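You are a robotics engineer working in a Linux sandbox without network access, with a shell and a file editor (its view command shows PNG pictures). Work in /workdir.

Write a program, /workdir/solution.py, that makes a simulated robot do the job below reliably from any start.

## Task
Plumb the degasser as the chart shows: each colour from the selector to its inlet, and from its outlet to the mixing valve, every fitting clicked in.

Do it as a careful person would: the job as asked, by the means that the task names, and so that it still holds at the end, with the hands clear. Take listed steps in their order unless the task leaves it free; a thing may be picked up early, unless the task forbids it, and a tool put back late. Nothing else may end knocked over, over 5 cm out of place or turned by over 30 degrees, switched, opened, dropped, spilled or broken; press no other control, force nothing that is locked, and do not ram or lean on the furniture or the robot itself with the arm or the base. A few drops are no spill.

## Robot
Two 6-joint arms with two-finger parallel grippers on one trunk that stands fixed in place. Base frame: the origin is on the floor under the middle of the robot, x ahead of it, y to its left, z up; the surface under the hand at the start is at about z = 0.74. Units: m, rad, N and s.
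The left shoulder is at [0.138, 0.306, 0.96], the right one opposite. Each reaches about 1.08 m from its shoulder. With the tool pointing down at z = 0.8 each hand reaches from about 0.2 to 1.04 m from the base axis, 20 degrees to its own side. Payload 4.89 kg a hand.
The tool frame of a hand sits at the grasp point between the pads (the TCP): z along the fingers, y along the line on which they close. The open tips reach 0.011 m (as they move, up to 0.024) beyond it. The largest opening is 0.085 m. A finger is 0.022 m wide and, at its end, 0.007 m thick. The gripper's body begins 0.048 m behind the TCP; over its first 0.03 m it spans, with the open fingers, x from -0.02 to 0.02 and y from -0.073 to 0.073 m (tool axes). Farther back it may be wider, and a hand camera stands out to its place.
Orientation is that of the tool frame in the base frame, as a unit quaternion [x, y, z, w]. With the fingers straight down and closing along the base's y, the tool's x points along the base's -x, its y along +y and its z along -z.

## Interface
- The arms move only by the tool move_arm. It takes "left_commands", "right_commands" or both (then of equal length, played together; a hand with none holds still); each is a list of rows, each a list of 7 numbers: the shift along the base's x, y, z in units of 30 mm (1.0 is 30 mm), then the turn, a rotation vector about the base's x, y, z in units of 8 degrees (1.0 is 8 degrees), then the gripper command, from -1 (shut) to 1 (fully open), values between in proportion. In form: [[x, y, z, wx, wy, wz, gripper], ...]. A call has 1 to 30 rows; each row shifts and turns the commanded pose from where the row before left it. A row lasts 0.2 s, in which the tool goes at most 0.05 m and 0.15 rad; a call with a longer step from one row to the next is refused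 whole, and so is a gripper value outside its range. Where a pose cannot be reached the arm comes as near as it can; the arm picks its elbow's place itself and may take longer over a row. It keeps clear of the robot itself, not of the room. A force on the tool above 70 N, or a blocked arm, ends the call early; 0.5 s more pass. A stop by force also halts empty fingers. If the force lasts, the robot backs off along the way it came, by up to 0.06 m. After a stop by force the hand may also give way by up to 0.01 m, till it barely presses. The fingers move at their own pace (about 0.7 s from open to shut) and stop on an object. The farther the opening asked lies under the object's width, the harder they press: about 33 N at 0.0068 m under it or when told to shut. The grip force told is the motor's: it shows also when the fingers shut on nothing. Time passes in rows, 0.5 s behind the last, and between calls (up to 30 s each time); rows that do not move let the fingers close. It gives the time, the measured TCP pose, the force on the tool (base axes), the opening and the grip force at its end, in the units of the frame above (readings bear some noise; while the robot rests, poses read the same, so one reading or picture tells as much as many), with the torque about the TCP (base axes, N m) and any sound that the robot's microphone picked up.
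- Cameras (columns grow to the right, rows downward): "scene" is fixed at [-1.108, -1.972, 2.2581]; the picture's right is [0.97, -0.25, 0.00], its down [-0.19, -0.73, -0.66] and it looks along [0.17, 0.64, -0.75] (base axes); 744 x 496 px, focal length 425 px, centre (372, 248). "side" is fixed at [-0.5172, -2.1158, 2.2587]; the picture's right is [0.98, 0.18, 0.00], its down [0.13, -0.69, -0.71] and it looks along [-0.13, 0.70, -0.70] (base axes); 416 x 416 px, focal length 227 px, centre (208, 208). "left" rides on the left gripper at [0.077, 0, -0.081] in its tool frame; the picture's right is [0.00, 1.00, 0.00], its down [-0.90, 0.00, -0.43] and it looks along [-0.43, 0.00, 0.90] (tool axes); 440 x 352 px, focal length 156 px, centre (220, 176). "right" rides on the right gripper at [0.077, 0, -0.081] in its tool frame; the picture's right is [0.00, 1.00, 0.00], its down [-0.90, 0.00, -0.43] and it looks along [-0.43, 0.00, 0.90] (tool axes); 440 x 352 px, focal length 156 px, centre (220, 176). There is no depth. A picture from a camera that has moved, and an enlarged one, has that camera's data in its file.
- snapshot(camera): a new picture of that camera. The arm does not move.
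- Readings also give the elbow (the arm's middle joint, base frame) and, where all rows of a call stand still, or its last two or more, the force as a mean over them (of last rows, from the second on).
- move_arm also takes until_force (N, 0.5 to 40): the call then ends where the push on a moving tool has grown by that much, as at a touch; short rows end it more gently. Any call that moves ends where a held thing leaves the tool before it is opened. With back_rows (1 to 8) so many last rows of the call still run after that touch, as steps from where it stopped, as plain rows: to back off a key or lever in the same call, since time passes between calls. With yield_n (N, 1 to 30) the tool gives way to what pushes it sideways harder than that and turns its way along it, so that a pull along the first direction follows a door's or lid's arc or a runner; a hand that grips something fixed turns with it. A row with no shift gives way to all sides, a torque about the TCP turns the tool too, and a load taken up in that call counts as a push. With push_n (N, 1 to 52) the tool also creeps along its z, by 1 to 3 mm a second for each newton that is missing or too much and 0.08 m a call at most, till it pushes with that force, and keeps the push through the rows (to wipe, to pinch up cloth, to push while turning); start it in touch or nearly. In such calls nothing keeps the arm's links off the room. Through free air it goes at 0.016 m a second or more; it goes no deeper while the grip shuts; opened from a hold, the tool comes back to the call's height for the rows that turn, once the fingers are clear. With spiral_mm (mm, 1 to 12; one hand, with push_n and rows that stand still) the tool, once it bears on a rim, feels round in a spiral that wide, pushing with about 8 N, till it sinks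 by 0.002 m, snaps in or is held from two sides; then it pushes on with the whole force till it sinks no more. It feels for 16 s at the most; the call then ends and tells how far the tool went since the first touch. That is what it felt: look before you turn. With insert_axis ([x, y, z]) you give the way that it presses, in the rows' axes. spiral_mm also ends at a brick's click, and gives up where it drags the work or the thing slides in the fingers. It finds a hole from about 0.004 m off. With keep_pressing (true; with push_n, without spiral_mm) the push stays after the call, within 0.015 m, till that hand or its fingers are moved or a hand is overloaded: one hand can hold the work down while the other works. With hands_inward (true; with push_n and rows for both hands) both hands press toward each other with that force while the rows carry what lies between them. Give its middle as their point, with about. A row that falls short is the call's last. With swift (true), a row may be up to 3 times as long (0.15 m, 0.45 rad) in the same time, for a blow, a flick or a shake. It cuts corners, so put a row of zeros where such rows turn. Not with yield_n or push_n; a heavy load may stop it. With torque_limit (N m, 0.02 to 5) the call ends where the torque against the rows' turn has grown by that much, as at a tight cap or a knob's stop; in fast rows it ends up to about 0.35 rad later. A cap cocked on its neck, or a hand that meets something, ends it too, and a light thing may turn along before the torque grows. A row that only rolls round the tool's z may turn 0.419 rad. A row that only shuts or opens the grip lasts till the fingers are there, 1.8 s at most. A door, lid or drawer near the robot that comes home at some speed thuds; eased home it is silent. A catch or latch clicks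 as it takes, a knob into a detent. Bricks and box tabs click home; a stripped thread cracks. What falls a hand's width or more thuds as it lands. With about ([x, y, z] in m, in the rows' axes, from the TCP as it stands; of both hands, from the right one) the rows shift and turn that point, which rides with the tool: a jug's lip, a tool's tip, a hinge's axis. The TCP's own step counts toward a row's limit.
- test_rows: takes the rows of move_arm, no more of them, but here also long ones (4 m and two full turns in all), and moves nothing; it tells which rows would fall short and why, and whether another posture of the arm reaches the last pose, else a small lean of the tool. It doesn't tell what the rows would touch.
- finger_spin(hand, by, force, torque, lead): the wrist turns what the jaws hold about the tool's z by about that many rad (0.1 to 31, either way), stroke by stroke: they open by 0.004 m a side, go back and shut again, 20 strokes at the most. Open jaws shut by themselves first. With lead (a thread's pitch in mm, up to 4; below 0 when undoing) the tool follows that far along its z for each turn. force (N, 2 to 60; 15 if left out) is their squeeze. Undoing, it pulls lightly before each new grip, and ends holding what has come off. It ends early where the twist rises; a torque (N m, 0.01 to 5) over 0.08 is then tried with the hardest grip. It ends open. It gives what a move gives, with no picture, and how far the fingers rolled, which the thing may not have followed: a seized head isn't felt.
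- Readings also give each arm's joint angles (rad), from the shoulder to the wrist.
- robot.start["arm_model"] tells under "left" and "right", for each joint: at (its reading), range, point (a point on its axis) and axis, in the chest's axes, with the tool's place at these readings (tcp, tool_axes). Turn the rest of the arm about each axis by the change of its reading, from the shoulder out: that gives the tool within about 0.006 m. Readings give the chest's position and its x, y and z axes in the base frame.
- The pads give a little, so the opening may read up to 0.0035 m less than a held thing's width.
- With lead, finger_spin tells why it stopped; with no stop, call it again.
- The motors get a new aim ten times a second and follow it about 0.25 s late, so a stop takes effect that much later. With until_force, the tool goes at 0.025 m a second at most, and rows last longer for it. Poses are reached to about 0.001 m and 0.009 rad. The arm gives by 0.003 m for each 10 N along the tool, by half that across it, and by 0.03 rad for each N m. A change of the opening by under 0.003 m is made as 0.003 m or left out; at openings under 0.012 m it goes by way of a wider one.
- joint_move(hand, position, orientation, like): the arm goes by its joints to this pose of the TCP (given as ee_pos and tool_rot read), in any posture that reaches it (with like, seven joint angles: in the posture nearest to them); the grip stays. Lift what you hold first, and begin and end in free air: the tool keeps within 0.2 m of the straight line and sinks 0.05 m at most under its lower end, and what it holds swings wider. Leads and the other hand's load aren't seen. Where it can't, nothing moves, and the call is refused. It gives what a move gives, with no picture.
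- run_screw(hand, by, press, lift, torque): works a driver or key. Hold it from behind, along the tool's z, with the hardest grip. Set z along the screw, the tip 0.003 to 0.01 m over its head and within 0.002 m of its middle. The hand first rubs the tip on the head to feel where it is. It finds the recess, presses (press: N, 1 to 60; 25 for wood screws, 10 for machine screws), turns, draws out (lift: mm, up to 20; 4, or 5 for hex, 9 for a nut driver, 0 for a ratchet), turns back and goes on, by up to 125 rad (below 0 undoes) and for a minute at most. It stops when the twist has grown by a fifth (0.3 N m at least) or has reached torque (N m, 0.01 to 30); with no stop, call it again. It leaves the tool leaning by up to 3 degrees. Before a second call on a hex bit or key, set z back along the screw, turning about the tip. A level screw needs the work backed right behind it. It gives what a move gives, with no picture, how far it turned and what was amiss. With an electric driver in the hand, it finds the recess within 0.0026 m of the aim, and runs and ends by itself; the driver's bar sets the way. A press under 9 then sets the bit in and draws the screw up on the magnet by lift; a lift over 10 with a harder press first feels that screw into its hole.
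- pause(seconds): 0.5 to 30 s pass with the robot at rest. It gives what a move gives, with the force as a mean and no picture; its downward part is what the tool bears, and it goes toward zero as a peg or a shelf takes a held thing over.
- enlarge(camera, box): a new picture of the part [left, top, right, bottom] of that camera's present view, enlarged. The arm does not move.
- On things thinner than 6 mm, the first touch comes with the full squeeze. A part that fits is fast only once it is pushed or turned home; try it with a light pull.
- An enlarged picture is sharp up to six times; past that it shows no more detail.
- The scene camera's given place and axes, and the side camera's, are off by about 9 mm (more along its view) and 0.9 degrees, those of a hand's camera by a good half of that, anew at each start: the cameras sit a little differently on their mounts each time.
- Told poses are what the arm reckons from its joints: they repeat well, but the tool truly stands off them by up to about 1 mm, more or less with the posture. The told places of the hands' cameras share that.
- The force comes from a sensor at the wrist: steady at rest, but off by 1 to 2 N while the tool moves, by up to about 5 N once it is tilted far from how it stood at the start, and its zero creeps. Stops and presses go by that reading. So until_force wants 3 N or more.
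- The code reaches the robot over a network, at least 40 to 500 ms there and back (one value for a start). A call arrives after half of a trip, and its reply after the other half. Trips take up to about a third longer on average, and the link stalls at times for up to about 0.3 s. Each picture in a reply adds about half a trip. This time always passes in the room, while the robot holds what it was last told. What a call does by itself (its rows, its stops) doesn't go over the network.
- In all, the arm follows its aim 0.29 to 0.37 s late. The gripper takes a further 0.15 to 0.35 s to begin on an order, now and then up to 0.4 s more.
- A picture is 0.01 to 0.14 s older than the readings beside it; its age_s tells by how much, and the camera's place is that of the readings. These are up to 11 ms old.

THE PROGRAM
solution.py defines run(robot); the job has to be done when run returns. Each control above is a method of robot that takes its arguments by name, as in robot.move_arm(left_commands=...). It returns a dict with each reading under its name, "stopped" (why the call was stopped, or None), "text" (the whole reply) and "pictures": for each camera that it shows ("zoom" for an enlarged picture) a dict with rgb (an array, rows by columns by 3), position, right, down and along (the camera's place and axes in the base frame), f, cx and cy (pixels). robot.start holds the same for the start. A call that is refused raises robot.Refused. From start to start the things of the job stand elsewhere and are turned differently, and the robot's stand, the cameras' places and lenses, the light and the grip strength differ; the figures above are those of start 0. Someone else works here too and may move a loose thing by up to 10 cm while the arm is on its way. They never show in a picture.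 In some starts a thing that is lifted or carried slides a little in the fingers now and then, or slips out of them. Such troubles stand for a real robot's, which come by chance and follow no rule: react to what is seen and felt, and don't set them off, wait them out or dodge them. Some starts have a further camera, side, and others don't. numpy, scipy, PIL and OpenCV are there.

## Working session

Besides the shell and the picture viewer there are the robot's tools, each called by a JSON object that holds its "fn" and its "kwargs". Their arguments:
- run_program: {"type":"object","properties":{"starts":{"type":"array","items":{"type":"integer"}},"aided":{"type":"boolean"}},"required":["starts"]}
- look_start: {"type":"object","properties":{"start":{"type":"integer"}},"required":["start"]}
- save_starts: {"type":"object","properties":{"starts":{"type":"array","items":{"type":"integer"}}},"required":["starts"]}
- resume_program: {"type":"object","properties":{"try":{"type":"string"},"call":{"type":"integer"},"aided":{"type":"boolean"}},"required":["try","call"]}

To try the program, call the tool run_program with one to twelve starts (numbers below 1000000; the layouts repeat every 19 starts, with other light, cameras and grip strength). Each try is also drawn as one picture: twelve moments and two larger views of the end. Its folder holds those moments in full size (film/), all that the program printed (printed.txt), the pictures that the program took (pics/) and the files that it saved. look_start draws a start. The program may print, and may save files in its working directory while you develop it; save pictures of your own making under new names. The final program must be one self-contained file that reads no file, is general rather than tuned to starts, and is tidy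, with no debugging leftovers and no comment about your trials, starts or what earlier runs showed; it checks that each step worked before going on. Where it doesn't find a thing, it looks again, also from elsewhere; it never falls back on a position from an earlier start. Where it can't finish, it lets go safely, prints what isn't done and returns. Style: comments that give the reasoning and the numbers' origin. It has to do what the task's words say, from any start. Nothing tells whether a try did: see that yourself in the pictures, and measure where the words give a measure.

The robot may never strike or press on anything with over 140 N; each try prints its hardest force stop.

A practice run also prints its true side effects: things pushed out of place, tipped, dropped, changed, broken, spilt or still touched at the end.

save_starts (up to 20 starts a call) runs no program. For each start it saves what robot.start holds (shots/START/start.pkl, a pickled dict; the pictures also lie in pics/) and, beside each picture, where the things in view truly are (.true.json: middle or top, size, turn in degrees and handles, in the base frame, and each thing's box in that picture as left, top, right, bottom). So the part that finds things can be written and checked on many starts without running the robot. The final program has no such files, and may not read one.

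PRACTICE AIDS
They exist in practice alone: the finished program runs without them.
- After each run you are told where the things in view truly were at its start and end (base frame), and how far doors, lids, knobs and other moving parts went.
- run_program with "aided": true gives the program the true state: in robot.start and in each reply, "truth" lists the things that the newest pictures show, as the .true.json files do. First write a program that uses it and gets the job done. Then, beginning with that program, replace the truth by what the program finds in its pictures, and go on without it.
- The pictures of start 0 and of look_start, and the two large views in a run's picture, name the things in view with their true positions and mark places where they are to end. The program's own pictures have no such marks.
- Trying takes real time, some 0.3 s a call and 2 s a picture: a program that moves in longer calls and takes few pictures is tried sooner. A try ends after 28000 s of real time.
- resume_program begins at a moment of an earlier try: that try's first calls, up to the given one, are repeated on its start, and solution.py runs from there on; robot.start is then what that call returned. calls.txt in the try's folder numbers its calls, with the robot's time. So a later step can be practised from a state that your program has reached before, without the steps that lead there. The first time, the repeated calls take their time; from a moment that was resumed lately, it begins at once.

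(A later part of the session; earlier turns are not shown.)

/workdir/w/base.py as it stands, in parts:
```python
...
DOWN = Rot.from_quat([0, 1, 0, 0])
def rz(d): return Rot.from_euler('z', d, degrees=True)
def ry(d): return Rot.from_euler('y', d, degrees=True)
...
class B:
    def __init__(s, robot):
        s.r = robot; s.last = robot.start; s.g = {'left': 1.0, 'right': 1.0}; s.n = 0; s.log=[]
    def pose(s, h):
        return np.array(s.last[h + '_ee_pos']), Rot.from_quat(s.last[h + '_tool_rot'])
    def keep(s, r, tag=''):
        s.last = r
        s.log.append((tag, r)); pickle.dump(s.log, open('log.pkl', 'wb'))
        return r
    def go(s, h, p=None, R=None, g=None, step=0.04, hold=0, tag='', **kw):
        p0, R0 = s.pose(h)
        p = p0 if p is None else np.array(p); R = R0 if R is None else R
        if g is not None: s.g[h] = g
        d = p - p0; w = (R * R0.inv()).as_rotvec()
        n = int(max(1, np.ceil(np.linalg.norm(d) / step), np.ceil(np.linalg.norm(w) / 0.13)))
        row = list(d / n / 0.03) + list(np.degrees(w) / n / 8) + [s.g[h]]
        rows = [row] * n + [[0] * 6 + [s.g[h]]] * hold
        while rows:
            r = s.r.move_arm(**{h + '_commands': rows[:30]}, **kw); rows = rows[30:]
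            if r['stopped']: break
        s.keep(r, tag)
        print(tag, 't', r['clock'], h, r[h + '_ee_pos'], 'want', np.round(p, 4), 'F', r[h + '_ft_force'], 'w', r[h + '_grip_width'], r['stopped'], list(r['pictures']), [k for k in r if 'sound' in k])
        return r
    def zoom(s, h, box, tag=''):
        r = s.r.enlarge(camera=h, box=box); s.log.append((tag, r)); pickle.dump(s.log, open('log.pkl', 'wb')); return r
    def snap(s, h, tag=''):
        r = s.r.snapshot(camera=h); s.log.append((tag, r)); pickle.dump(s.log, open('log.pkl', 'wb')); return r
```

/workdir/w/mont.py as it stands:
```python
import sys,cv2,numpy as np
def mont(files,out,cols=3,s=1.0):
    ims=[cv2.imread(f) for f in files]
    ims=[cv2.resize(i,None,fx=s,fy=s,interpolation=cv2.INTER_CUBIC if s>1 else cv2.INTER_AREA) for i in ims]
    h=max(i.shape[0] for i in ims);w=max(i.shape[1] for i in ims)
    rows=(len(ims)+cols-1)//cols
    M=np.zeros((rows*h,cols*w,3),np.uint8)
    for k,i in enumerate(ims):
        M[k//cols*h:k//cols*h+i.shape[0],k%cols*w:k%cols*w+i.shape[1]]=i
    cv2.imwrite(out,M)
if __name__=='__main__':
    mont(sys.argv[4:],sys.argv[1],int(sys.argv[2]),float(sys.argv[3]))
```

View /workdir/w/a.png

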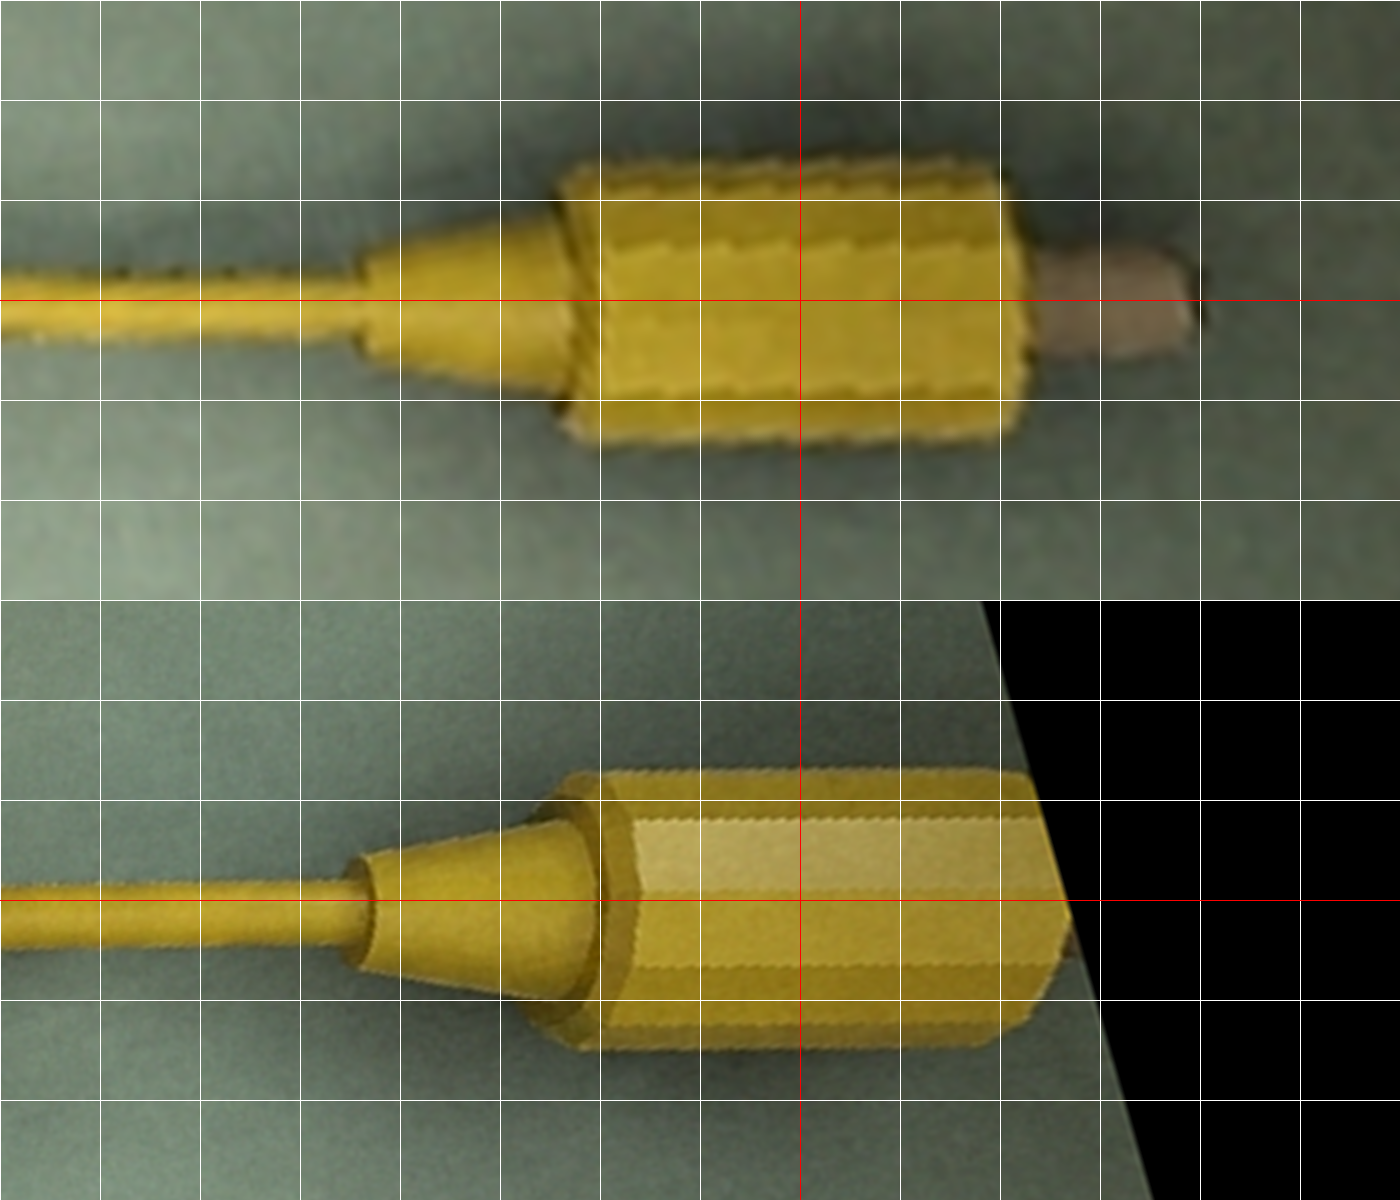

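```bash
cd /workdir; cat w/base.py > solution.py; cat >> solution.py <<'E'
def W(w): return w / 0.085 * 2 - 1
def extra(r):
    print('   ', [l for l in r['text'].split('\n') if not l.startswith(('left', 'chest', 'right_j', 'right_el', 'right j', 'truth', '[', '{'))])
def run(robot):
    b = B(robot); h = 'right'
    for w in (0.03, 0.022, 0.014):
        b.go(h, [0.50, -0.25, 0.80], DOWN, g=W(w), hold=3, tag='pre')
        b.go(h, [0.50, -0.25, 0.772], DOWN)
        r = b.go(h, [0.50, -0.25, 0.755], DOWN, step=0.001, until_force=3, tag='touch'); extra(r)
    b.go(h, [0.50, -0.25, 0.85], DOWN)
    t = 15; F = np.array([0.508, 0.137, 0.747]); a = -16
    R = rz(a) * ry(-t) * DOWN
    off = np.array([-0.004, 0, 0.0203])   # fitting centre in the tool frame
    off = np.array([0, 0, 0.0203]) + (ry(-t) * DOWN).inv().apply([0.004, 0, 0])
    p = F - R.apply(off)
    b.go(h, p + [0, 0, 0.06], R, g=W(0.028), hold=1, tag='above')
    b.zoom(h, [165, 140, 275, 228])
    b.go(h, p, R, step=0.015, hold=1, tag='down')
    b.zoom(h, [165, 160, 275, 248])
    r = b.go(h, g=-1, hold=2, tag='shut'); extra(r)
    b.zoom(h, [165, 160, 275, 248])
    R = ry(-t) * DOWN
    port = np.array([0.5718, 0.1509, 0.7865])
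    b.go(h, p + [0, 0, 0.04], tag='lift')
    q = port - [0.021, 0, 0] - R.apply(off)
    b.go(h, q - [0.012, 0, 0], R, hold=1, tag='front')
    b.zoom(h, [165, 160, 275, 248])
    b.go(h, q - [0.002, 0, 0], R, hold=1, tag='front')
    b.zoom(h, [165, 160, 275, 248])
    for k in range(0, 18):
        r = b.go(h, q + [0.001 * k, 0, 0], R, hold=2, tag='in%d' % k); extra(r)
        if r['right_ft_force'][0] < -30: break
    b.zoom(h, [165, 160, 275, 248])
    r = b.go(h, b.pose(h)[0] - [0.002, 0, 0], hold=2, tag='back'); extra(r)
    r = b.go(h, g=W(0.024), hold=2, tag='open'); extra(r)
    b.go(h, b.pose(h)[0] + [-0.015, 0, 0.06], tag='up')
    b.zoom(h, [165, 140, 275, 228])
    b.go(h, [0.5, 0.17, 0.95], tag='up', g=1)
    b.snap(h)
E
```

```text
(no output)
```

{"fn": "run_program", "kwargs": {"starts": [0]}}

```text
start 0: the program ran to its end; ended at 62 s after 45 calls; force stops 0; side effects: none; picture: runs/005_start0/film.png
truly, at the start (base frame, m): red tube middle [0.396, 0.298, 0.743]; red fitting middle [0.506, 0.358, 0.747], turned 106.0 degrees; red fitting middle [0.521, 0.307, 0.747], turned 106.0 degrees; yellow tube middle [0.356, 0.162, 0.744]; yellow fitting middle [0.457, 0.236, 0.747], turned 109.0 degrees; yellow fitting middle [0.48, 0.187, 0.747], turned 115.0 degrees; blue tube middle [0.367, 0.476, 0.743]; blue fitting middle [0.492, 0.482, 0.747], turned 80.0 degrees; blue fitting middle [0.483, 0.429, 0.747], turned 80.0 degrees; red tube middle [0.364, -0.163, 0.743]; red fitting middle [0.458, -0.08, 0.747], turned 119.0 degrees; red fitting middle [0.484, -0.128, 0.747], turned 119.0 degrees; yellow tube middle [0.382, 0.141, 0.743]; yellow fitting middle [0.508, 0.137, 0.747], turned 74.0 degrees; yellow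 fitting middle [0.493, 0.086, 0.747], turned 79.0 degrees; blue tube middle [0.392, 0.031, 0.743]
truly, at the end (base frame, m): red tube middle [0.396, 0.298, 0.743]; red fitting middle [0.506, 0.358, 0.747], turned 106.0 degrees; red fitting middle [0.521, 0.307, 0.747], turned 106.0 degrees; yellow tube middle [0.357, 0.165, 0.744]; yellow fitting middle [0.456, 0.237, 0.747], turned 110.0 degrees; yellow fitting middle [0.482, 0.188, 0.748], turned 111.0 degrees; blue tube middle [0.367, 0.476, 0.743]; blue fitting middle [0.492, 0.482, 0.747], turned 80.0 degrees; blue fitting middle [0.483, 0.429, 0.747], turned 80.0 degrees; red tube middle [0.364, -0.163, 0.743]; red fitting middle [0.458, -0.08, 0.747], turned 119.0 degrees; red fitting middle [0.484, -0.128, 0.747], turned 119.0 degrees; yellow tube middle [0.417, 0.14, 0.751]; yellow fitting middle [0.562, 0.151, 0.788], turned 90.0 degrees; yellow fitting middle [0.497, 0.083, 0.747], turned 89.0 degrees; blue tube middle [0.392, 0.031, 0.743]
 F [-17.3, -2.6, 2.1] w 0.014 None [] []
    ['clock: 50.4', 'right_ee_pos: [0.5533, 0.1508, 0.8063]', 'right_tool_rot: [-0.001, 0.992, 0.001, 0.127]', 'right_ft_force: [-17.3, -2.6, 2.1]', 'right_mean force: [-17.03, -3.19, 2.22]', 'right_ft_torque: [0.06, 0.26, -0.02]', 'right_grip_width: 0.014', 'right_grip_force: 33.1']
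in14 t 51.7 right [0.5535, 0.1508, 0.8062] want [0.5555 0.1509 0.8061] F [-22.7, -4.7, 4.6] w 0.014 None [] []
    ['clock: 51.7', 'right_ee_pos: [0.5535, 0.1508, 0.8062]', 'right_tool_rot: [-0.002, 0.991, -0.001, 0.131]', 'right_ft_force: [-22.7, -4.7, 4.6]', 'right_mean force: [-22.67, -4.67, 4.82]', 'right_ft_torque: [0.0, 0.35, -0.07]', 'right_grip_width: 0.014', 'right_grip_force: 33.0']
in15 t 53.1 right [0.555, 0.151, 0.8065] want [0.5565 0.1509 0.8061] F [-25.7, -6.4, 5.8] w 0.014 None [] []
    ['clock: 53.1', 'right_ee_pos: [0.555, 0.151, 0.8065]', 'right_tool_rot: [0.003, 0.992, -0.001, 0.127]', 'right_ft_force: [-25.7, -6.4, 5.8]', 'right_mean force: [-25.62, -6.1, 5.96]', 'right_ft_torque: [-0.04, 0.37, -0.09]', 'right_grip_width: 0.014', 'right_grip_force: 32.7']
in16 t 54.5 right [0.556, 0.1508, 0.8063] want [0.5575 0.1509 0.8061] F [-31.8, -7.0, 6.6] w 0.014 None [] []
    ['clock: 54.5', 'right_ee_pos: [0.556, 0.1508, 0.8063]', 'right_tool_rot: [-0.002, 0.992, -0.001, 0.13]', 'right_ft_force: [-31.8, -7.0, 6.6]', 'right_mean force: [-30.71, -6.9, 6.57]', 'right_ft_torque: [-0.13, 0.51, -0.23]', 'right_grip_width: 0.014', 'right_grip_force: 32.5']
back t 56.0 right [0.5559, 0.1507, 0.8062] want [0.554  0.1508 0.8063] F [-25.9, -4.5, 5.8] w 0.014 None [] []
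    ['clock: 56.0', 'right_ee_pos: [0.5559, 0.1507, 0.8062]', 'right_tool_rot: [-0.002, 0.991, 0.0, 0.131]', 'right_ft_force: [-25.9, -4.5, 5.8]', 'right_mean force: [-26.3, -4.59, 5.66]', 'right_ft_torque: [-0.08, 0.49, -0.18]', 'right_grip_width: 0.014', 'right_grip_force: 33.2']
open t 58.7 right [0.5558, 0.1507, 0.8063] want [0.5559 0.1507 0.8062] F [-0.5, -0.5, 0.7] w 0.0236 None [] []
    ['clock: 58.7', 'right_ee_pos: [0.5558, 0.1507, 0.8063]', 'right_tool_rot: [-0.002, 0.991, 0.0, 0.131]', 'right_ft_force: [-0.5, -0.5, 0.7]', 'right_mean force: [-0.59, -0.37, 0.62]', 'right_ft_torque: [0.06, -0.06, 0.03]', 'right_grip_width: 0.0236', 'right_grip_force: 0.0']
up t 59.9 right [0.5496, 0.1507, 0.8649] want [0.5408 0.1507 0.8663] F [-0.4, -0.8, 0.4] w 0.0236 None [] []
up t 62.1 right [0.5, 0.17, 0.9502] want [0.5  0.17 0.95] F [0.3, -1.2, 0.1] w 0.0852 None [] []
```

```bash
cd /workdir; python3 - <<'E'
import pickle
for t,r in pickle.load(open('runs/005_start0/log.pkl','rb')):
    if 'clock' in r:
        print(t,r['clock'],r['right_ee_pos'],r['right_tool_rot'],r['right_ft_force'],r['right_ft_torque'],r['right_grip_width'],r['stopped'],{k:v for k,v in r.items() if not k.startswith(('left','right','chest','clock','stopped','text','pictures'))})
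E
python3 w/mont.py w/m1.png 4 1 runs/005_start0/pics/*zoom.png $(ls runs/005_start0/pics/*right.png | tail -1)
```

```text
pre 3.3 [0.5002, -0.2498, 0.7998] [0.0, 1.0, 0.0, -0.001] [0.1, 0.5, 0.5] [-0.06, 0.01, 0.01] 0.03 None {}
 4.3 [0.5001, -0.2506, 0.7724] [0.0, 1.0, 0.0, -0.001] [0.1, 0.0, 0.6] [0.0, 0.0, 0.01] 0.03 None {}
touch 7.2 [0.5002, -0.2506, 0.7632] [0.0, 1.0, -0.001, 0.003] [0.1, 0.1, 0.6] [-0.01, -0.02, 0.0] 0.0304 stopped in row 11 (right hand): the force on the tool changed by as much as was asked; the commanded pose now lies on the row's line, as far along as the tool got {}
pre 8.8 [0.5, -0.2497, 0.8] [0.0, 1.0, 0.0, -0.002] [0.1, 0.3, -0.2] [-0.04, 0.01, -0.01] 0.0224 None {}
 9.8 [0.5, -0.2493, 0.7722] [0.0, 1.0, 0.0, -0.002] [0.1, 0.1, 0.5] [-0.02, 0.0, 0.02] 0.022 None {}
touch 12.6 [0.4999, -0.2497, 0.7638] [0.0, 1.0, -0.001, 0.003] [0.3, 0.3, 1.0] [-0.04, 0.02, 0.03] 0.0224 stopped in row 11 (right hand): the force on the tool changed by as much as was asked; the commanded pose now lies on the row's line, as far along as the tool got {}
pre 14.1 [0.5, -0.2502, 0.7996] [0.0, 1.0, 0.001, -0.002] [0.0, 0.1, -0.4] [-0.02, -0.01, 0.0] 0.0144 None {}
 15.1 [0.5007, -0.25, 0.7721] [0.0, 1.0, 0.0, 0.0] [0.3, -0.2, 0.5] [0.02, 0.03, 0.03] 0.0144 None {}
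touch 18.1 [0.5006, -0.2501, 0.7642] [0.0, 1.0, 0.0, 0.001] [0.4, -0.1, 0.9] [0.02, 0.01, 0.0] 0.0144 stopped in row 12 (right hand): the force on the tool changed by as much as was asked; the commanded pose now lies on the row's line, as far along as the tool got {}
 19.4 [0.4993, -0.2499, 0.8495] [0.0, 1.0, 0.0, 0.002] [0.2, 0.4, -0.3] [-0.06, 0.01, -0.01] 0.0144 None {}
above 22.4 [0.4993, 0.139, 0.8269] [0.138, 0.982, -0.019, 0.127] [-0.4, -0.8, 0.6] [0.11, -0.05, 0.03] 0.0284 None {}
down 24.6 [0.4994, 0.139, 0.7664] [0.138, 0.982, -0.018, 0.128] [-0.2, -0.3, 1.1] [0.06, 0.01, 0.01] 0.0284 None {}
shut 26.5 [0.4994, 0.139, 0.7665] [0.138, 0.982, -0.018, 0.128] [-0.3, -0.7, 0.9] [0.1, -0.02, 0.03] 0.014 None {}
lift 27.9 [0.4994, 0.1398, 0.8061] [0.138, 0.982, -0.018, 0.128] [-0.5, -0.7, -0.2] [0.1, -0.07, 0.01] 0.014 None {}
front 29.4 [0.5296, 0.1513, 0.8062] [0.0, 0.991, 0.004, 0.132] [-0.8, -0.6, -0.2] [0.07, -0.1, 0.04] 0.014 None {}
front 30.8 [0.5392, 0.1508, 0.8064] [0.0, 0.991, -0.003, 0.13] [-0.8, -0.5, 0.0] [0.06, -0.11, 0.02] 0.014 None {}
in0 32.4 [0.5414, 0.1509, 0.8063] [0.0, 0.991, 0.002, 0.131] [-0.4, -0.4, 0.5] [0.05, -0.05, 0.01] 0.014 None {}
in1 33.8 [0.5427, 0.1509, 0.8056] [0.0, 0.991, -0.002, 0.131] [-0.5, -0.7, 0.4] [0.09, -0.04, 0.03] 0.014 None {}
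in2 35.1 [0.5434, 0.1506, 0.8063] [0.0, 0.991, 0.002, 0.131] [-1.9, -0.6, -0.5] [0.12, -0.07, 0.05] 0.014 None {}
in3 36.5 [0.544, 0.151, 0.8063] [0.0, 0.992, -0.003, 0.129] [-3.5, -2.9, -0.2] [0.05, 0.03, -0.02] 0.014 None {}
in4 37.9 [0.5449, 0.151, 0.8062] [0.002, 0.992, 0.0, 0.128] [-5.6, -3.0, 0.2] [0.03, 0.03, -0.04] 0.014 None {}
in5 39.3 [0.5457, 0.1509, 0.8061] [-0.002, 0.991, 0.002, 0.131] [-6.6, -3.1, 0.5] [0.02, 0.07, -0.04] 0.014 None {}
in6 40.6 [0.5474, 0.1511, 0.8061] [0.003, 0.992, -0.001, 0.13] [-9.2, -2.4, 0.9] [0.04, 0.09, -0.02] 0.014 None {}
in7 42.0 [0.5476, 0.151, 0.806] [-0.001, 0.992, -0.003, 0.13] [-10.0, -3.6, 0.8] [0.02, 0.1, -0.05] 0.014 None {}
in8 43.4 [0.5481, 0.1508, 0.8062] [-0.002, 0.991, 0.001, 0.131] [-12.7, -2.9, 1.1] [0.05, 0.15, -0.02] 0.014 None {}
in9 44.8 [0.5488, 0.151, 0.8063] [-0.002, 0.992, 0.0, 0.129] [-17.3, -4.5, 2.0] [0.01, 0.23, -0.07] 0.014 None {}
in10 46.2 [0.5531, 0.1509, 0.8061] [0.002, 0.992, 0.001, 0.13] [-12.7, -2.8, 2.8] [0.04, 0.2, 0.0] 0.014 None {'heard': 'snap'}
in11 47.5 [0.5531, 0.1509, 0.8061] [0.002, 0.992, 0.001, 0.13] [-12.4, -2.8, 2.9] [0.04, 0.25, -0.01] 0.014 None {}
in12 48.9 [0.553, 0.1508, 0.806] [-0.002, 0.991, -0.001, 0.132] [-11.8, -3.1, 1.4] [0.04, 0.28, -0.04] 0.014 None {}
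in13 50.4 [0.5533, 0.1508, 0.8063] [-0.001, 0.992, 0.001, 0.127] [-17.3, -2.6, 2.1] [0.06, 0.26, -0.02] 0.014 None {}
in14 51.7 [0.5535, 0.1508, 0.8062] [-0.002, 0.991, -0.001, 0.131] [-22.7, -4.7, 4.6] [0.0, 0.35, -0.07] 0.014 None {}
in15 53.1 [0.555, 0.151, 0.8065] [0.003, 0.992, -0.001, 0.127] [-25.7, -6.4, 5.8] [-0.04, 0.37, -0.09] 0.014 None {}
in16 54.5 [0.556, 0.1508, 0.8063] [-0.002, 0.992, -0.001, 0.13] [-31.8, -7.0, 6.6] [-0.13, 0.51, -0.23] 0.014 None {}
back 56.0 [0.5559, 0.1507, 0.8062] [-0.002, 0.991, 0.0, 0.131] [-25.9, -4.5, 5.8] [-0.08, 0.49, -0.18] 0.014 None {}
open 58.7 [0.5558, 0.1507, 0.8063] [-0.002, 0.991, 0.0, 0.131] [-0.5, -0.5, 0.7] [0.06, -0.06, 0.03] 0.0236 None {}
up 59.9 [0.5496, 0.1507, 0.8649] [-0.001, 0.99, 0.003, 0.141] [-0.4, -0.8, 0.4] [0.1, -0.04, 0.03] 0.0236 None {}
up 62.1 [0.5, 0.17, 0.9502] [-0.001, 0.99, 0.004, 0.143] [0.3, -1.2, 0.1] [0.17, 0.04, 0.06] 0.0852 None {}
```

View /workdir/w/m1.png

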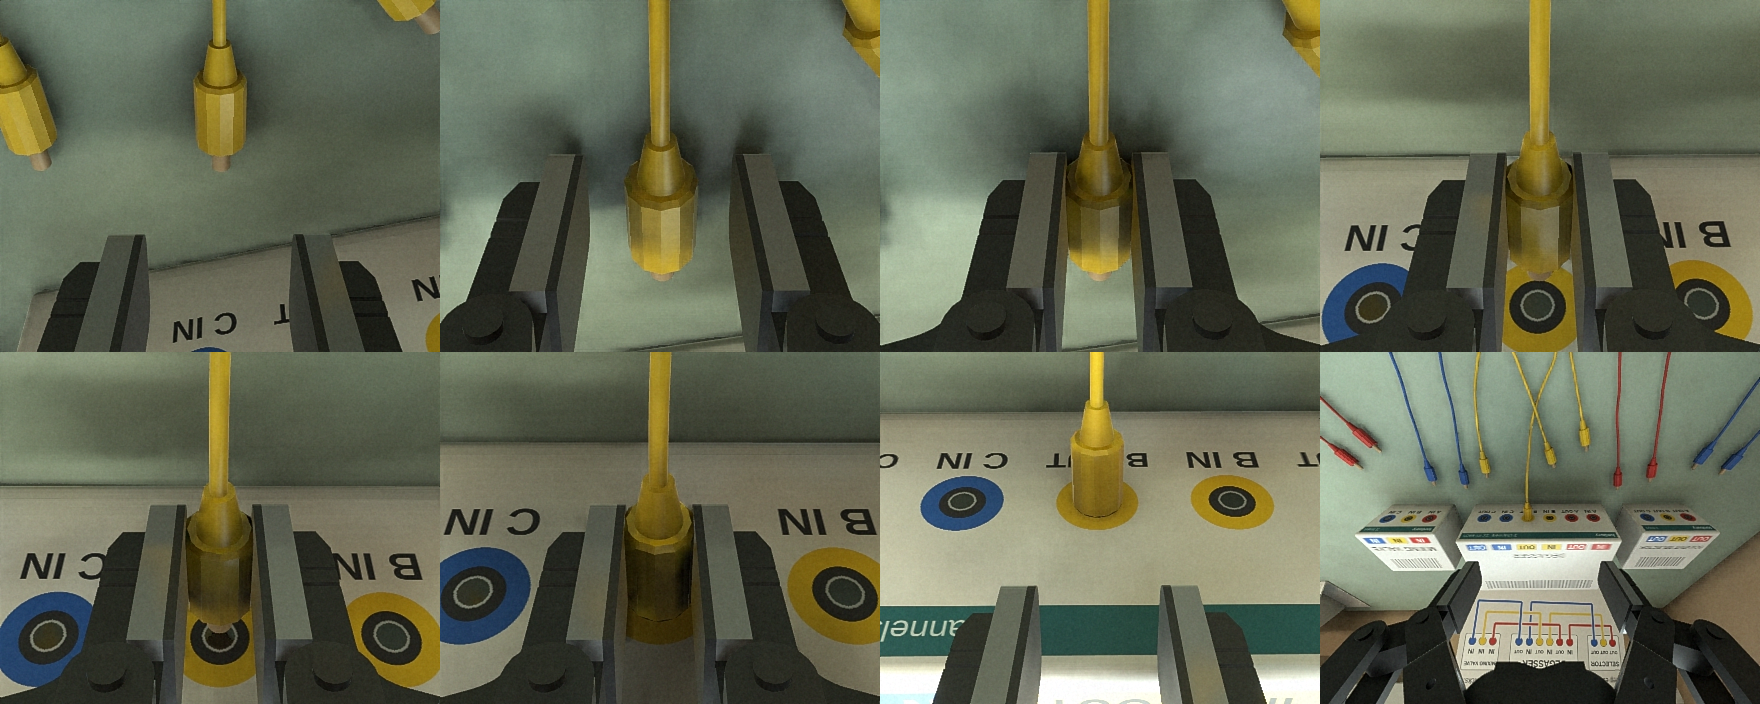

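```bash
cd /workdir; python3 - <<'E'
s=open('w/base.py').read()
s=s.replace("s.n = 0; s.log=[]","s.n = 0; s.log=[]; s.cmd={h: s.pose(h) for h in s.g}")
s=s.replace("        p0, R0 = s.pose(h)\n","        p0, R0 = s.cmd[h]\n")
s=s.replace("        s.keep(r, tag)\n","        s.keep(r, tag); s.cmd[h] = s.pose(h) if (r['stopped'] or 'push_n' in kw) else (p, R)\n")
s=s.replace("list(r['pictures']), [k for k in r if 'sound' in k])","r.get('heard'))")
s+='''
def W(w): return w / 0.085 * 2 - 1
def extra(r):
    print('   ', {k:v for k,v in r.items() if not k.startswith(('left','right','chest','clock','stopped','text','pictures','truth'))})
'''
open('w/base.py','w').write(s)
E
cat w/base.py > solution.py; cat >> solution.py <<'E'
def run(robot):
    b = B(robot); h = 'right'
    t = 15; F = np.array([0.508, 0.137, 0.747]); a = -16
    R = rz(a) * ry(-t) * DOWN
    off = np.array([0, 0, 0.0203]) + (ry(-t) * DOWN).inv().apply([0.004, 0, 0])
    p = F - R.apply(off)
    b.go(h, p + [0, 0, 0.06], R, g=W(0.028), hold=1, tag='above')
    b.go(h, p, R, step=0.015, hold=1, tag='down')
    r = b.go(h, g=-1, hold=2, tag='shut')
    R = ry(-t) * DOWN
    port = np.array([0.573, 0.1509, 0.787])
    b.go(h, p + [0, 0, 0.04], tag='lift')
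    q = port - [0.021, 0, 0] - R.apply(off)
    print('q', q)
    for dy, dz in [(0,0),(0,1),(0,2),(0,3),(0,4),(0,-1),(0,-2),(0,-3),(0,-4),(1,0),(2,0),(3,0),(-1,0),(-2,0),(-3,0),(0,6)]:
        o = np.array([0, dy, dz]) / 1000
        b.go(h, q + o - [0.005, 0, 0], R, hold=1, tag='front')
        r = b.go(h, q + o + [0.007, 0, 0], R, step=0.002, hold=1, until_force=9, tag='probe %d %d' % (dy, dz))
        print('RES', dy, dz, ((b.pose(h)[0] - q) * 1000).round(1), r['right_ft_force'], bool(r['stopped']))
        b.go(h, q + o - [0.005, 0, 0], R, tag='out')
    b.zoom(h, [180, 175, 260, 239])
    o = np.array([0, 0.002, 0.003])
    b.go(h, q + o - [0.002, 0, 0], R, hold=1, tag='front')
    r = b.go(h, hold=5, push_n=26, spiral_mm=5, insert_axis=[1, 0, 0], tag='spiral'); extra(r); print(r['text'])
    b.zoom(h, [180, 175, 260, 239])
    r = b.go(h, hold=2, tag='still')
    r = b.go(h, b.cmd[h][0] - [0.002, 0, 0], hold=2, tag='back')
    r = b.go(h, b.cmd[h][0] - [0.002, 0, 0], hold=2, tag='back')
    r = b.go(h, g=W(0.024), hold=2, tag='open'); extra(r)
    b.go(h, b.cmd[h][0] + [-0.015, 0, 0.06], tag='up')
    b.zoom(h, [165, 140, 275, 228])
E
```

```text
(no output)
```

{"fn": "run_program", "kwargs": {"starts": [0]}}

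```text
start 0: the program ran to its end; ended at 94 s after 62 calls; force stops 0; side effects: none; picture: runs/006_start0/film.png
truly, at the start (base frame, m): red tube middle [0.396, 0.298, 0.743]; red fitting middle [0.506, 0.358, 0.747], turned 106.0 degrees; red fitting middle [0.521, 0.307, 0.747], turned 106.0 degrees; yellow tube middle [0.356, 0.162, 0.744]; yellow fitting middle [0.457, 0.236, 0.747], turned 109.0 degrees; yellow fitting middle [0.48, 0.187, 0.747], turned 115.0 degrees; blue tube middle [0.367, 0.476, 0.743]; blue fitting middle [0.492, 0.482, 0.747], turned 80.0 degrees; blue fitting middle [0.483, 0.429, 0.747], turned 80.0 degrees; red tube middle [0.364, -0.163, 0.743]; red fitting middle [0.458, -0.08, 0.747], turned 119.0 degrees; red fitting middle [0.484, -0.128, 0.747], turned 119.0 degrees; yellow tube middle [0.382, 0.141, 0.743]; yellow fitting middle [0.508, 0.137, 0.747], turned 74.0 degrees; yellow fitting middle [0.493, 0.086, 0.747], turned 79.0 degrees; blue tube middle [0.392, 0.031, 0.743]
truly, at the end (base frame, m): red tube middle [0.396, 0.298, 0.743]; red fitting middle [0.506, 0.358, 0.747], turned 106.0 degrees; red fitting middle [0.521, 0.307, 0.747], turned 106.0 degrees; yellow tube middle [0.352, 0.173, 0.744]; yellow fitting middle [0.456, 0.237, 0.747], turned 109.0 degrees; yellow fitting middle [0.479, 0.191, 0.747], turned 103.0 degrees; blue tube middle [0.367, 0.476, 0.743]; blue fitting middle [0.492, 0.482, 0.747], turned 80.0 degrees; blue fitting middle [0.483, 0.429, 0.747], turned 80.0 degrees; red fitting middle [0.458, -0.08, 0.747], turned 119.0 degrees; red fitting middle [0.484, -0.128, 0.747], turned 119.0 degrees; yellow tube middle [0.409, 0.144, 0.743]; yellow fitting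 middle [0.552, 0.151, 0.747], turned 92.0 degrees; yellow fitting middle [0.497, 0.083, 0.747], turned 89.0 degrees; blue tube middle [0.392, 0.031, 0.743]; blue fitting middle [0.516, 0.043, 0.747], turned 83.0 degrees
09 0.8126] F [0.1, -0.9, 0.3] w 0.014 None None
probe 0 6 t 76.2 right [0.5457, 0.1507, 0.8121] want [0.5497 0.1509 0.8126] F [-1.9, 0.1, 0.4] w 0.014 stopped in row 8 (right hand): the force on the tool changed by as much as was asked; the commanded pose now lies on the row's line, as far along as the tool got None
RES 0 6 [ 3.  -0.2  5.5] [-1.9, 0.1, 0.4] True
out t 77.2 right [0.5383, 0.1507, 0.8122] want [0.5377 0.1509 0.8126] F [0.3, -0.6, 0.2] w 0.014 None None
front t 78.5 right [0.5413, 0.153, 0.8098] want [0.5407 0.1529 0.8096] F [-0.1, -0.6, 0.4] w 0.014 None None
spiral t 86.1 right [0.5518, 0.1514, 0.813] want [0.5407 0.1529 0.8096] F [-1.7, -0.5, 0.7] w 0.014 stopped in row 6 (right hand): it sank and bears again, or is held from two sides; the commanded pose is now the measured one None
    {'the right tool went since the first touch': [0.0078, -0.0013, 0.0029]}
clock: 86.1
left_ee_pos: [0.4121, 0.4982, 1.0502]
left_tool_rot: [0.0, 1.0, 0.0, 0.0]
left_ft_force: [-0.3, 0.2, 0.3]
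left_mean force: [-0.32, 0.5, 0.04]
left_ft_torque: [-0.03, -0.01, 0.01]
left_grip_width: 0.0852
left_grip_force: 0.0
left_joint angles: [-0.599, -0.365, 0.0, 2.101, 1.738, 1.571, -0.599]
left_elbow: [-0.0611, 0.3291, 1.357]
right_ee_pos: [0.5518, 0.1514, 0.813]
right_tool_rot: [-0.001, 0.999, -0.014, 0.051]
right_ft_force: [-1.7, -0.5, 0.7]
right_mean force: [-13.63, -0.76, 1.58]
right_ft_torque: [0.05, -0.05, 0.01]
right_grip_width: 0.014
right_grip_force: 32.8
right_joint angles: [0.71, 0.789, 0.0, 1.351, 2.197, 1.66, 0.707]
right_elbow: [0.2841, -0.2181, 1.2591]
right joints allow a turn about the tool's z of: [2.269, -3.665]
the right tool went since the first touch: [0.0078, -0.0013, 0.0029]
chest position: [-0.0, 0.0001, 0.9601]
chest axes: [[1.0, 0.0, 0.0001], [0.0, 1.0, 0.0], [-0.0001, 0.0, 1.0]]
stopped in row 6 (right hand): it sank and bears again, or is held from two sides; the commanded pose is now the measured one
still t 87.6 right [0.5517, 0.1514, 0.813] want [0.5518 0.1514 0.813 ] F [-0.7, -0.1, -0.3] w 0.014 None None
back t 89.0 right [0.5516, 0.1515, 0.8129] want [0.5498 0.1514 0.813 ] F [2.4, -0.6, -0.5] w 0.014 None None
back t 90.4 right [0.5481, 0.1515, 0.8127] want [0.5478 0.1514 0.813 ] F [0.1, -0.2, 0.0] w 0.014 None None
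open t 92.4 right [0.5481, 0.1515, 0.8127] want [0.5478 0.1514 0.813 ] F [0.1, 0.0, 0.0] w 0.0236 None None
    {}
up t 93.6 right [0.5323, 0.1517, 0.8727] want [0.5328 0.1514 0.873 ] F [0.3, -0.5, -0.1] w 0.0236 None None
```

```bash
cd /workdir; grep RES runs/006_start0/printed.txt; grep -A40 '^spiral' runs/006_start0/printed.txt | grep -v '^left\|^chest'| cut -c1-600;  python3 w/mont.py w/m1.png 3 1 runs/006_start0/pics/*zoom.png
```

```text
RES 0 0 [4.6 0.  0.8] [-8.6, -1.9, 0.5] False
RES 0 1 [ 4.8 -0.2  1.4] [-1.6, -0.6, 0.0] True
RES 0 2 [4.5 0.2 1.8] [-7.9, -1.3, 0.3] False
RES 0 3 [4.4 0.  2.4] [-7.3, -1.6, -1.1] False
RES 0 4 [3.8 0.  3.7] [-2.0, -0.4, 0.5] True
RES 0 -1 [ 0.7  0.1 -0.9] [-2.2, -0.9, 0.1] True
RES 0 -2 [ 0.6  0.2 -1.8] [-1.7, -0.5, 0.5] True
RES 0 -3 [ 0.4 -0.2 -3.4] [-2.3, -0.4, 0.2] True
RES 0 -4 [ 0.7 -0.1 -4.2] [-1.7, -0.3, 0.3] True
RES 1 0 [0.7 1.  1. ] [-1.7, -0.9, 0.6] True
RES 2 0 [ 0.7  2.3 -0.3] [-1.3, -1.2, -0.1] True
RES 3 0 [ 0.9  2.3 -0.2] [-0.8, -0.5, 0.1] True
RES -1 0 [ 0.3 -0.7 -0.3] [-1.4, -0.5, 0.3] True
RES -2 0 [ 0.6 -1.7  0.1] [-1.5, -0.7, 0.4] True
RES -3 0 [ 0.7 -3.1 -0. ] [-1.7, -0.6, 0.3] True
RES 0 6 [ 3.  -0.2  5.5] [-1.9, 0.1, 0.4] True
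spiral t 86.1 right [0.5518, 0.1514, 0.813] want [0.5407 0.1529 0.8096] F [-1.7, -0.5, 0.7] w 0.014 stopped in row 6 (right hand): it sank and bears again, or is held from two sides; the commanded pose is now the measured one None
    {'the right tool went since the first touch': [0.0078, -0.0013, 0.0029]}
clock: 86.1
right_ee_pos: [0.5518, 0.1514, 0.813]
right_tool_rot: [-0.001, 0.999, -0.014, 0.051]
right_ft_force: [-1.7, -0.5, 0.7]
right_mean force: [-13.63, -0.76, 1.58]
right_ft_torque: [0.05, -0.05, 0.01]
right_grip_width: 0.014
right_grip_force: 32.8
right_joint angles: [0.71, 0.789, 0.0, 1.351, 2.197, 1.66, 0.707]
right_elbow: [0.2841, -0.2181, 1.2591]
right joints allow a turn about the tool's z of: [2.269, -3.665]
the right tool went since the first touch: [0.0078, -0.0013, 0.0029]
stopped in row 6 (right hand): it sank and bears again, or is held from two sides; the commanded pose is now the measured one
still t 87.6 right [0.5517, 0.1514, 0.813] want [0.5518 0.1514 0.813 ] F [-0.7, -0.1, -0.3] w 0.014 None None
back t 89.0 right [0.5516, 0.1515, 0.8129] want [0.5498 0.1514 0.813 ] F [2.4, -0.6, -0.5] w 0.014 None None
back t 90.4 right [0.5481, 0.1515, 0.8127] want [0.5478 0.1514 0.813 ] F [0.1, -0.2, 0.0] w 0.014 None None
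open t 92.4 right [0.5481, 0.1515, 0.8127] want [0.5478 0.1514 0.813 ] F [0.1, 0.0, 0.0] w 0.0236 None None
    {}
up t 93.6 right [0.5323, 0.1517, 0.8727] want [0.5328 0.1514 0.873 ] F [0.3, -0.5, -0.1] w 0.0236 None None
```

View /workdir/w/m1.png

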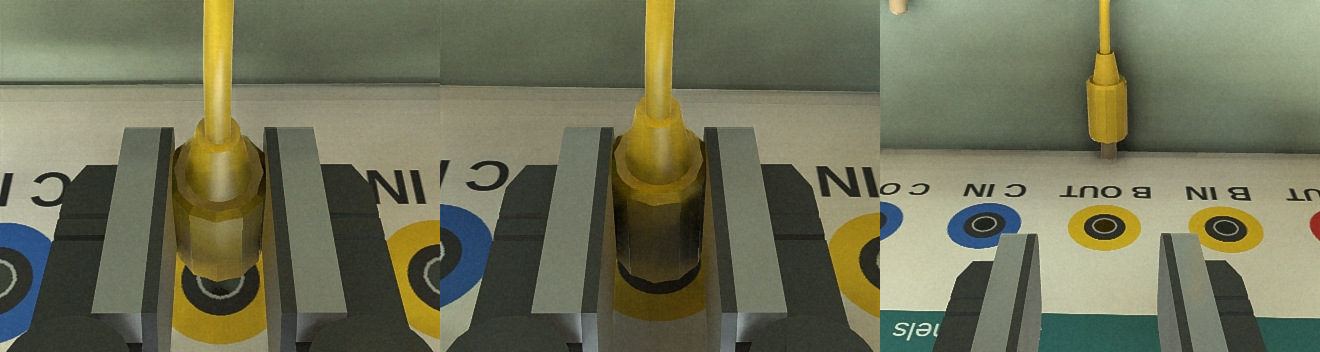

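{"fn": "save_starts", "kwargs": {"starts": [19,20,21,22,23,24,25,26,27,28,29,30,31,32,33,34,35,36,37]}}

```text
shots/19: start.pkl, pics/000_scene.true.json, pics/000_right.true.json, pics/000_left.true.json, pics/000_side.true.json
shots/20: start.pkl, pics/000_scene.true.json, pics/000_right.true.json, pics/000_left.true.json, pics/000_side.true.json
shots/21: start.pkl, pics/000_scene.true.json, pics/000_right.true.json, pics/000_left.true.json, pics/000_side.true.json
shots/22: start.pkl, pics/000_scene.true.json, pics/000_right.true.json, pics/000_left.true.json, pics/000_side.true.json
shots/23: start.pkl, pics/000_scene.true.json, pics/000_right.true.json, pics/000_left.true.json, pics/000_side.true.json
shots/24: start.pkl, pics/000_scene.true.json, pics/000_right.true.json, pics/000_left.true.json, pics/000_side.true.json
shots/25: start.pkl, pics/000_scene.true.json, pics/000_right.true.json, pics/000_left.true.json, pics/000_side.true.json
shots/26: start.pkl, pics/000_scene.true.json, pics/000_right.true.json, pics/000_left.true.json, pics/000_side.true.json
shots/27: start.pkl, pics/000_scene.true.json, pics/000_right.true.json, pics/000_left.true.json, pics/000_side.true.json
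shots/28: start.pkl, pics/000_scene.true.json, pics/000_right.true.json, pics/000_left.true.json, pics/000_side.true.json
shots/29: start.pkl, pics/000_scene.true.json, pics/000_right.true.json, pics/000_left.true.json, pics/000_side.true.json
shots/30: start.pkl, pics/000_scene.true.json, pics/000_right.true.json, pics/000_left.true.json, pics/000_side.true.json
shots/31: start.pkl, pics/000_scene.true.json, pics/000_right.true.json, pics/000_left.true.json, pics/000_side.true.json
shots/32: start.pkl, pics/000_scene.true.json, pics/000_right.true.json, pics/000_left.true.json, pics/000_side.true.json
shots/33: start.pkl, pics/000_scene.true.json, pics/000_right.true.json, pics/000_left.true.json, pics/000_side.true.json
shots/34: start.pkl, pics/000_scene.true.json, pics/000_right.true.json, pics/000_left.true.json, pics/000_side.true.json
shots/35: start.pkl, pics/000_scene.true.json, pics/000_right.true.json, pics/000_left.true.json, pics/000_side.true.json
shots/36: start.pkl, pics/000_scene.true.json, pics/000_right.true.json, pics/000_left.true.json, pics/000_side.true.json
shots/37: start.pkl, pics/000_scene.true.json, pics/000_right.true.json, pics/000_left.true.json, pics/000_side.true.json
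```

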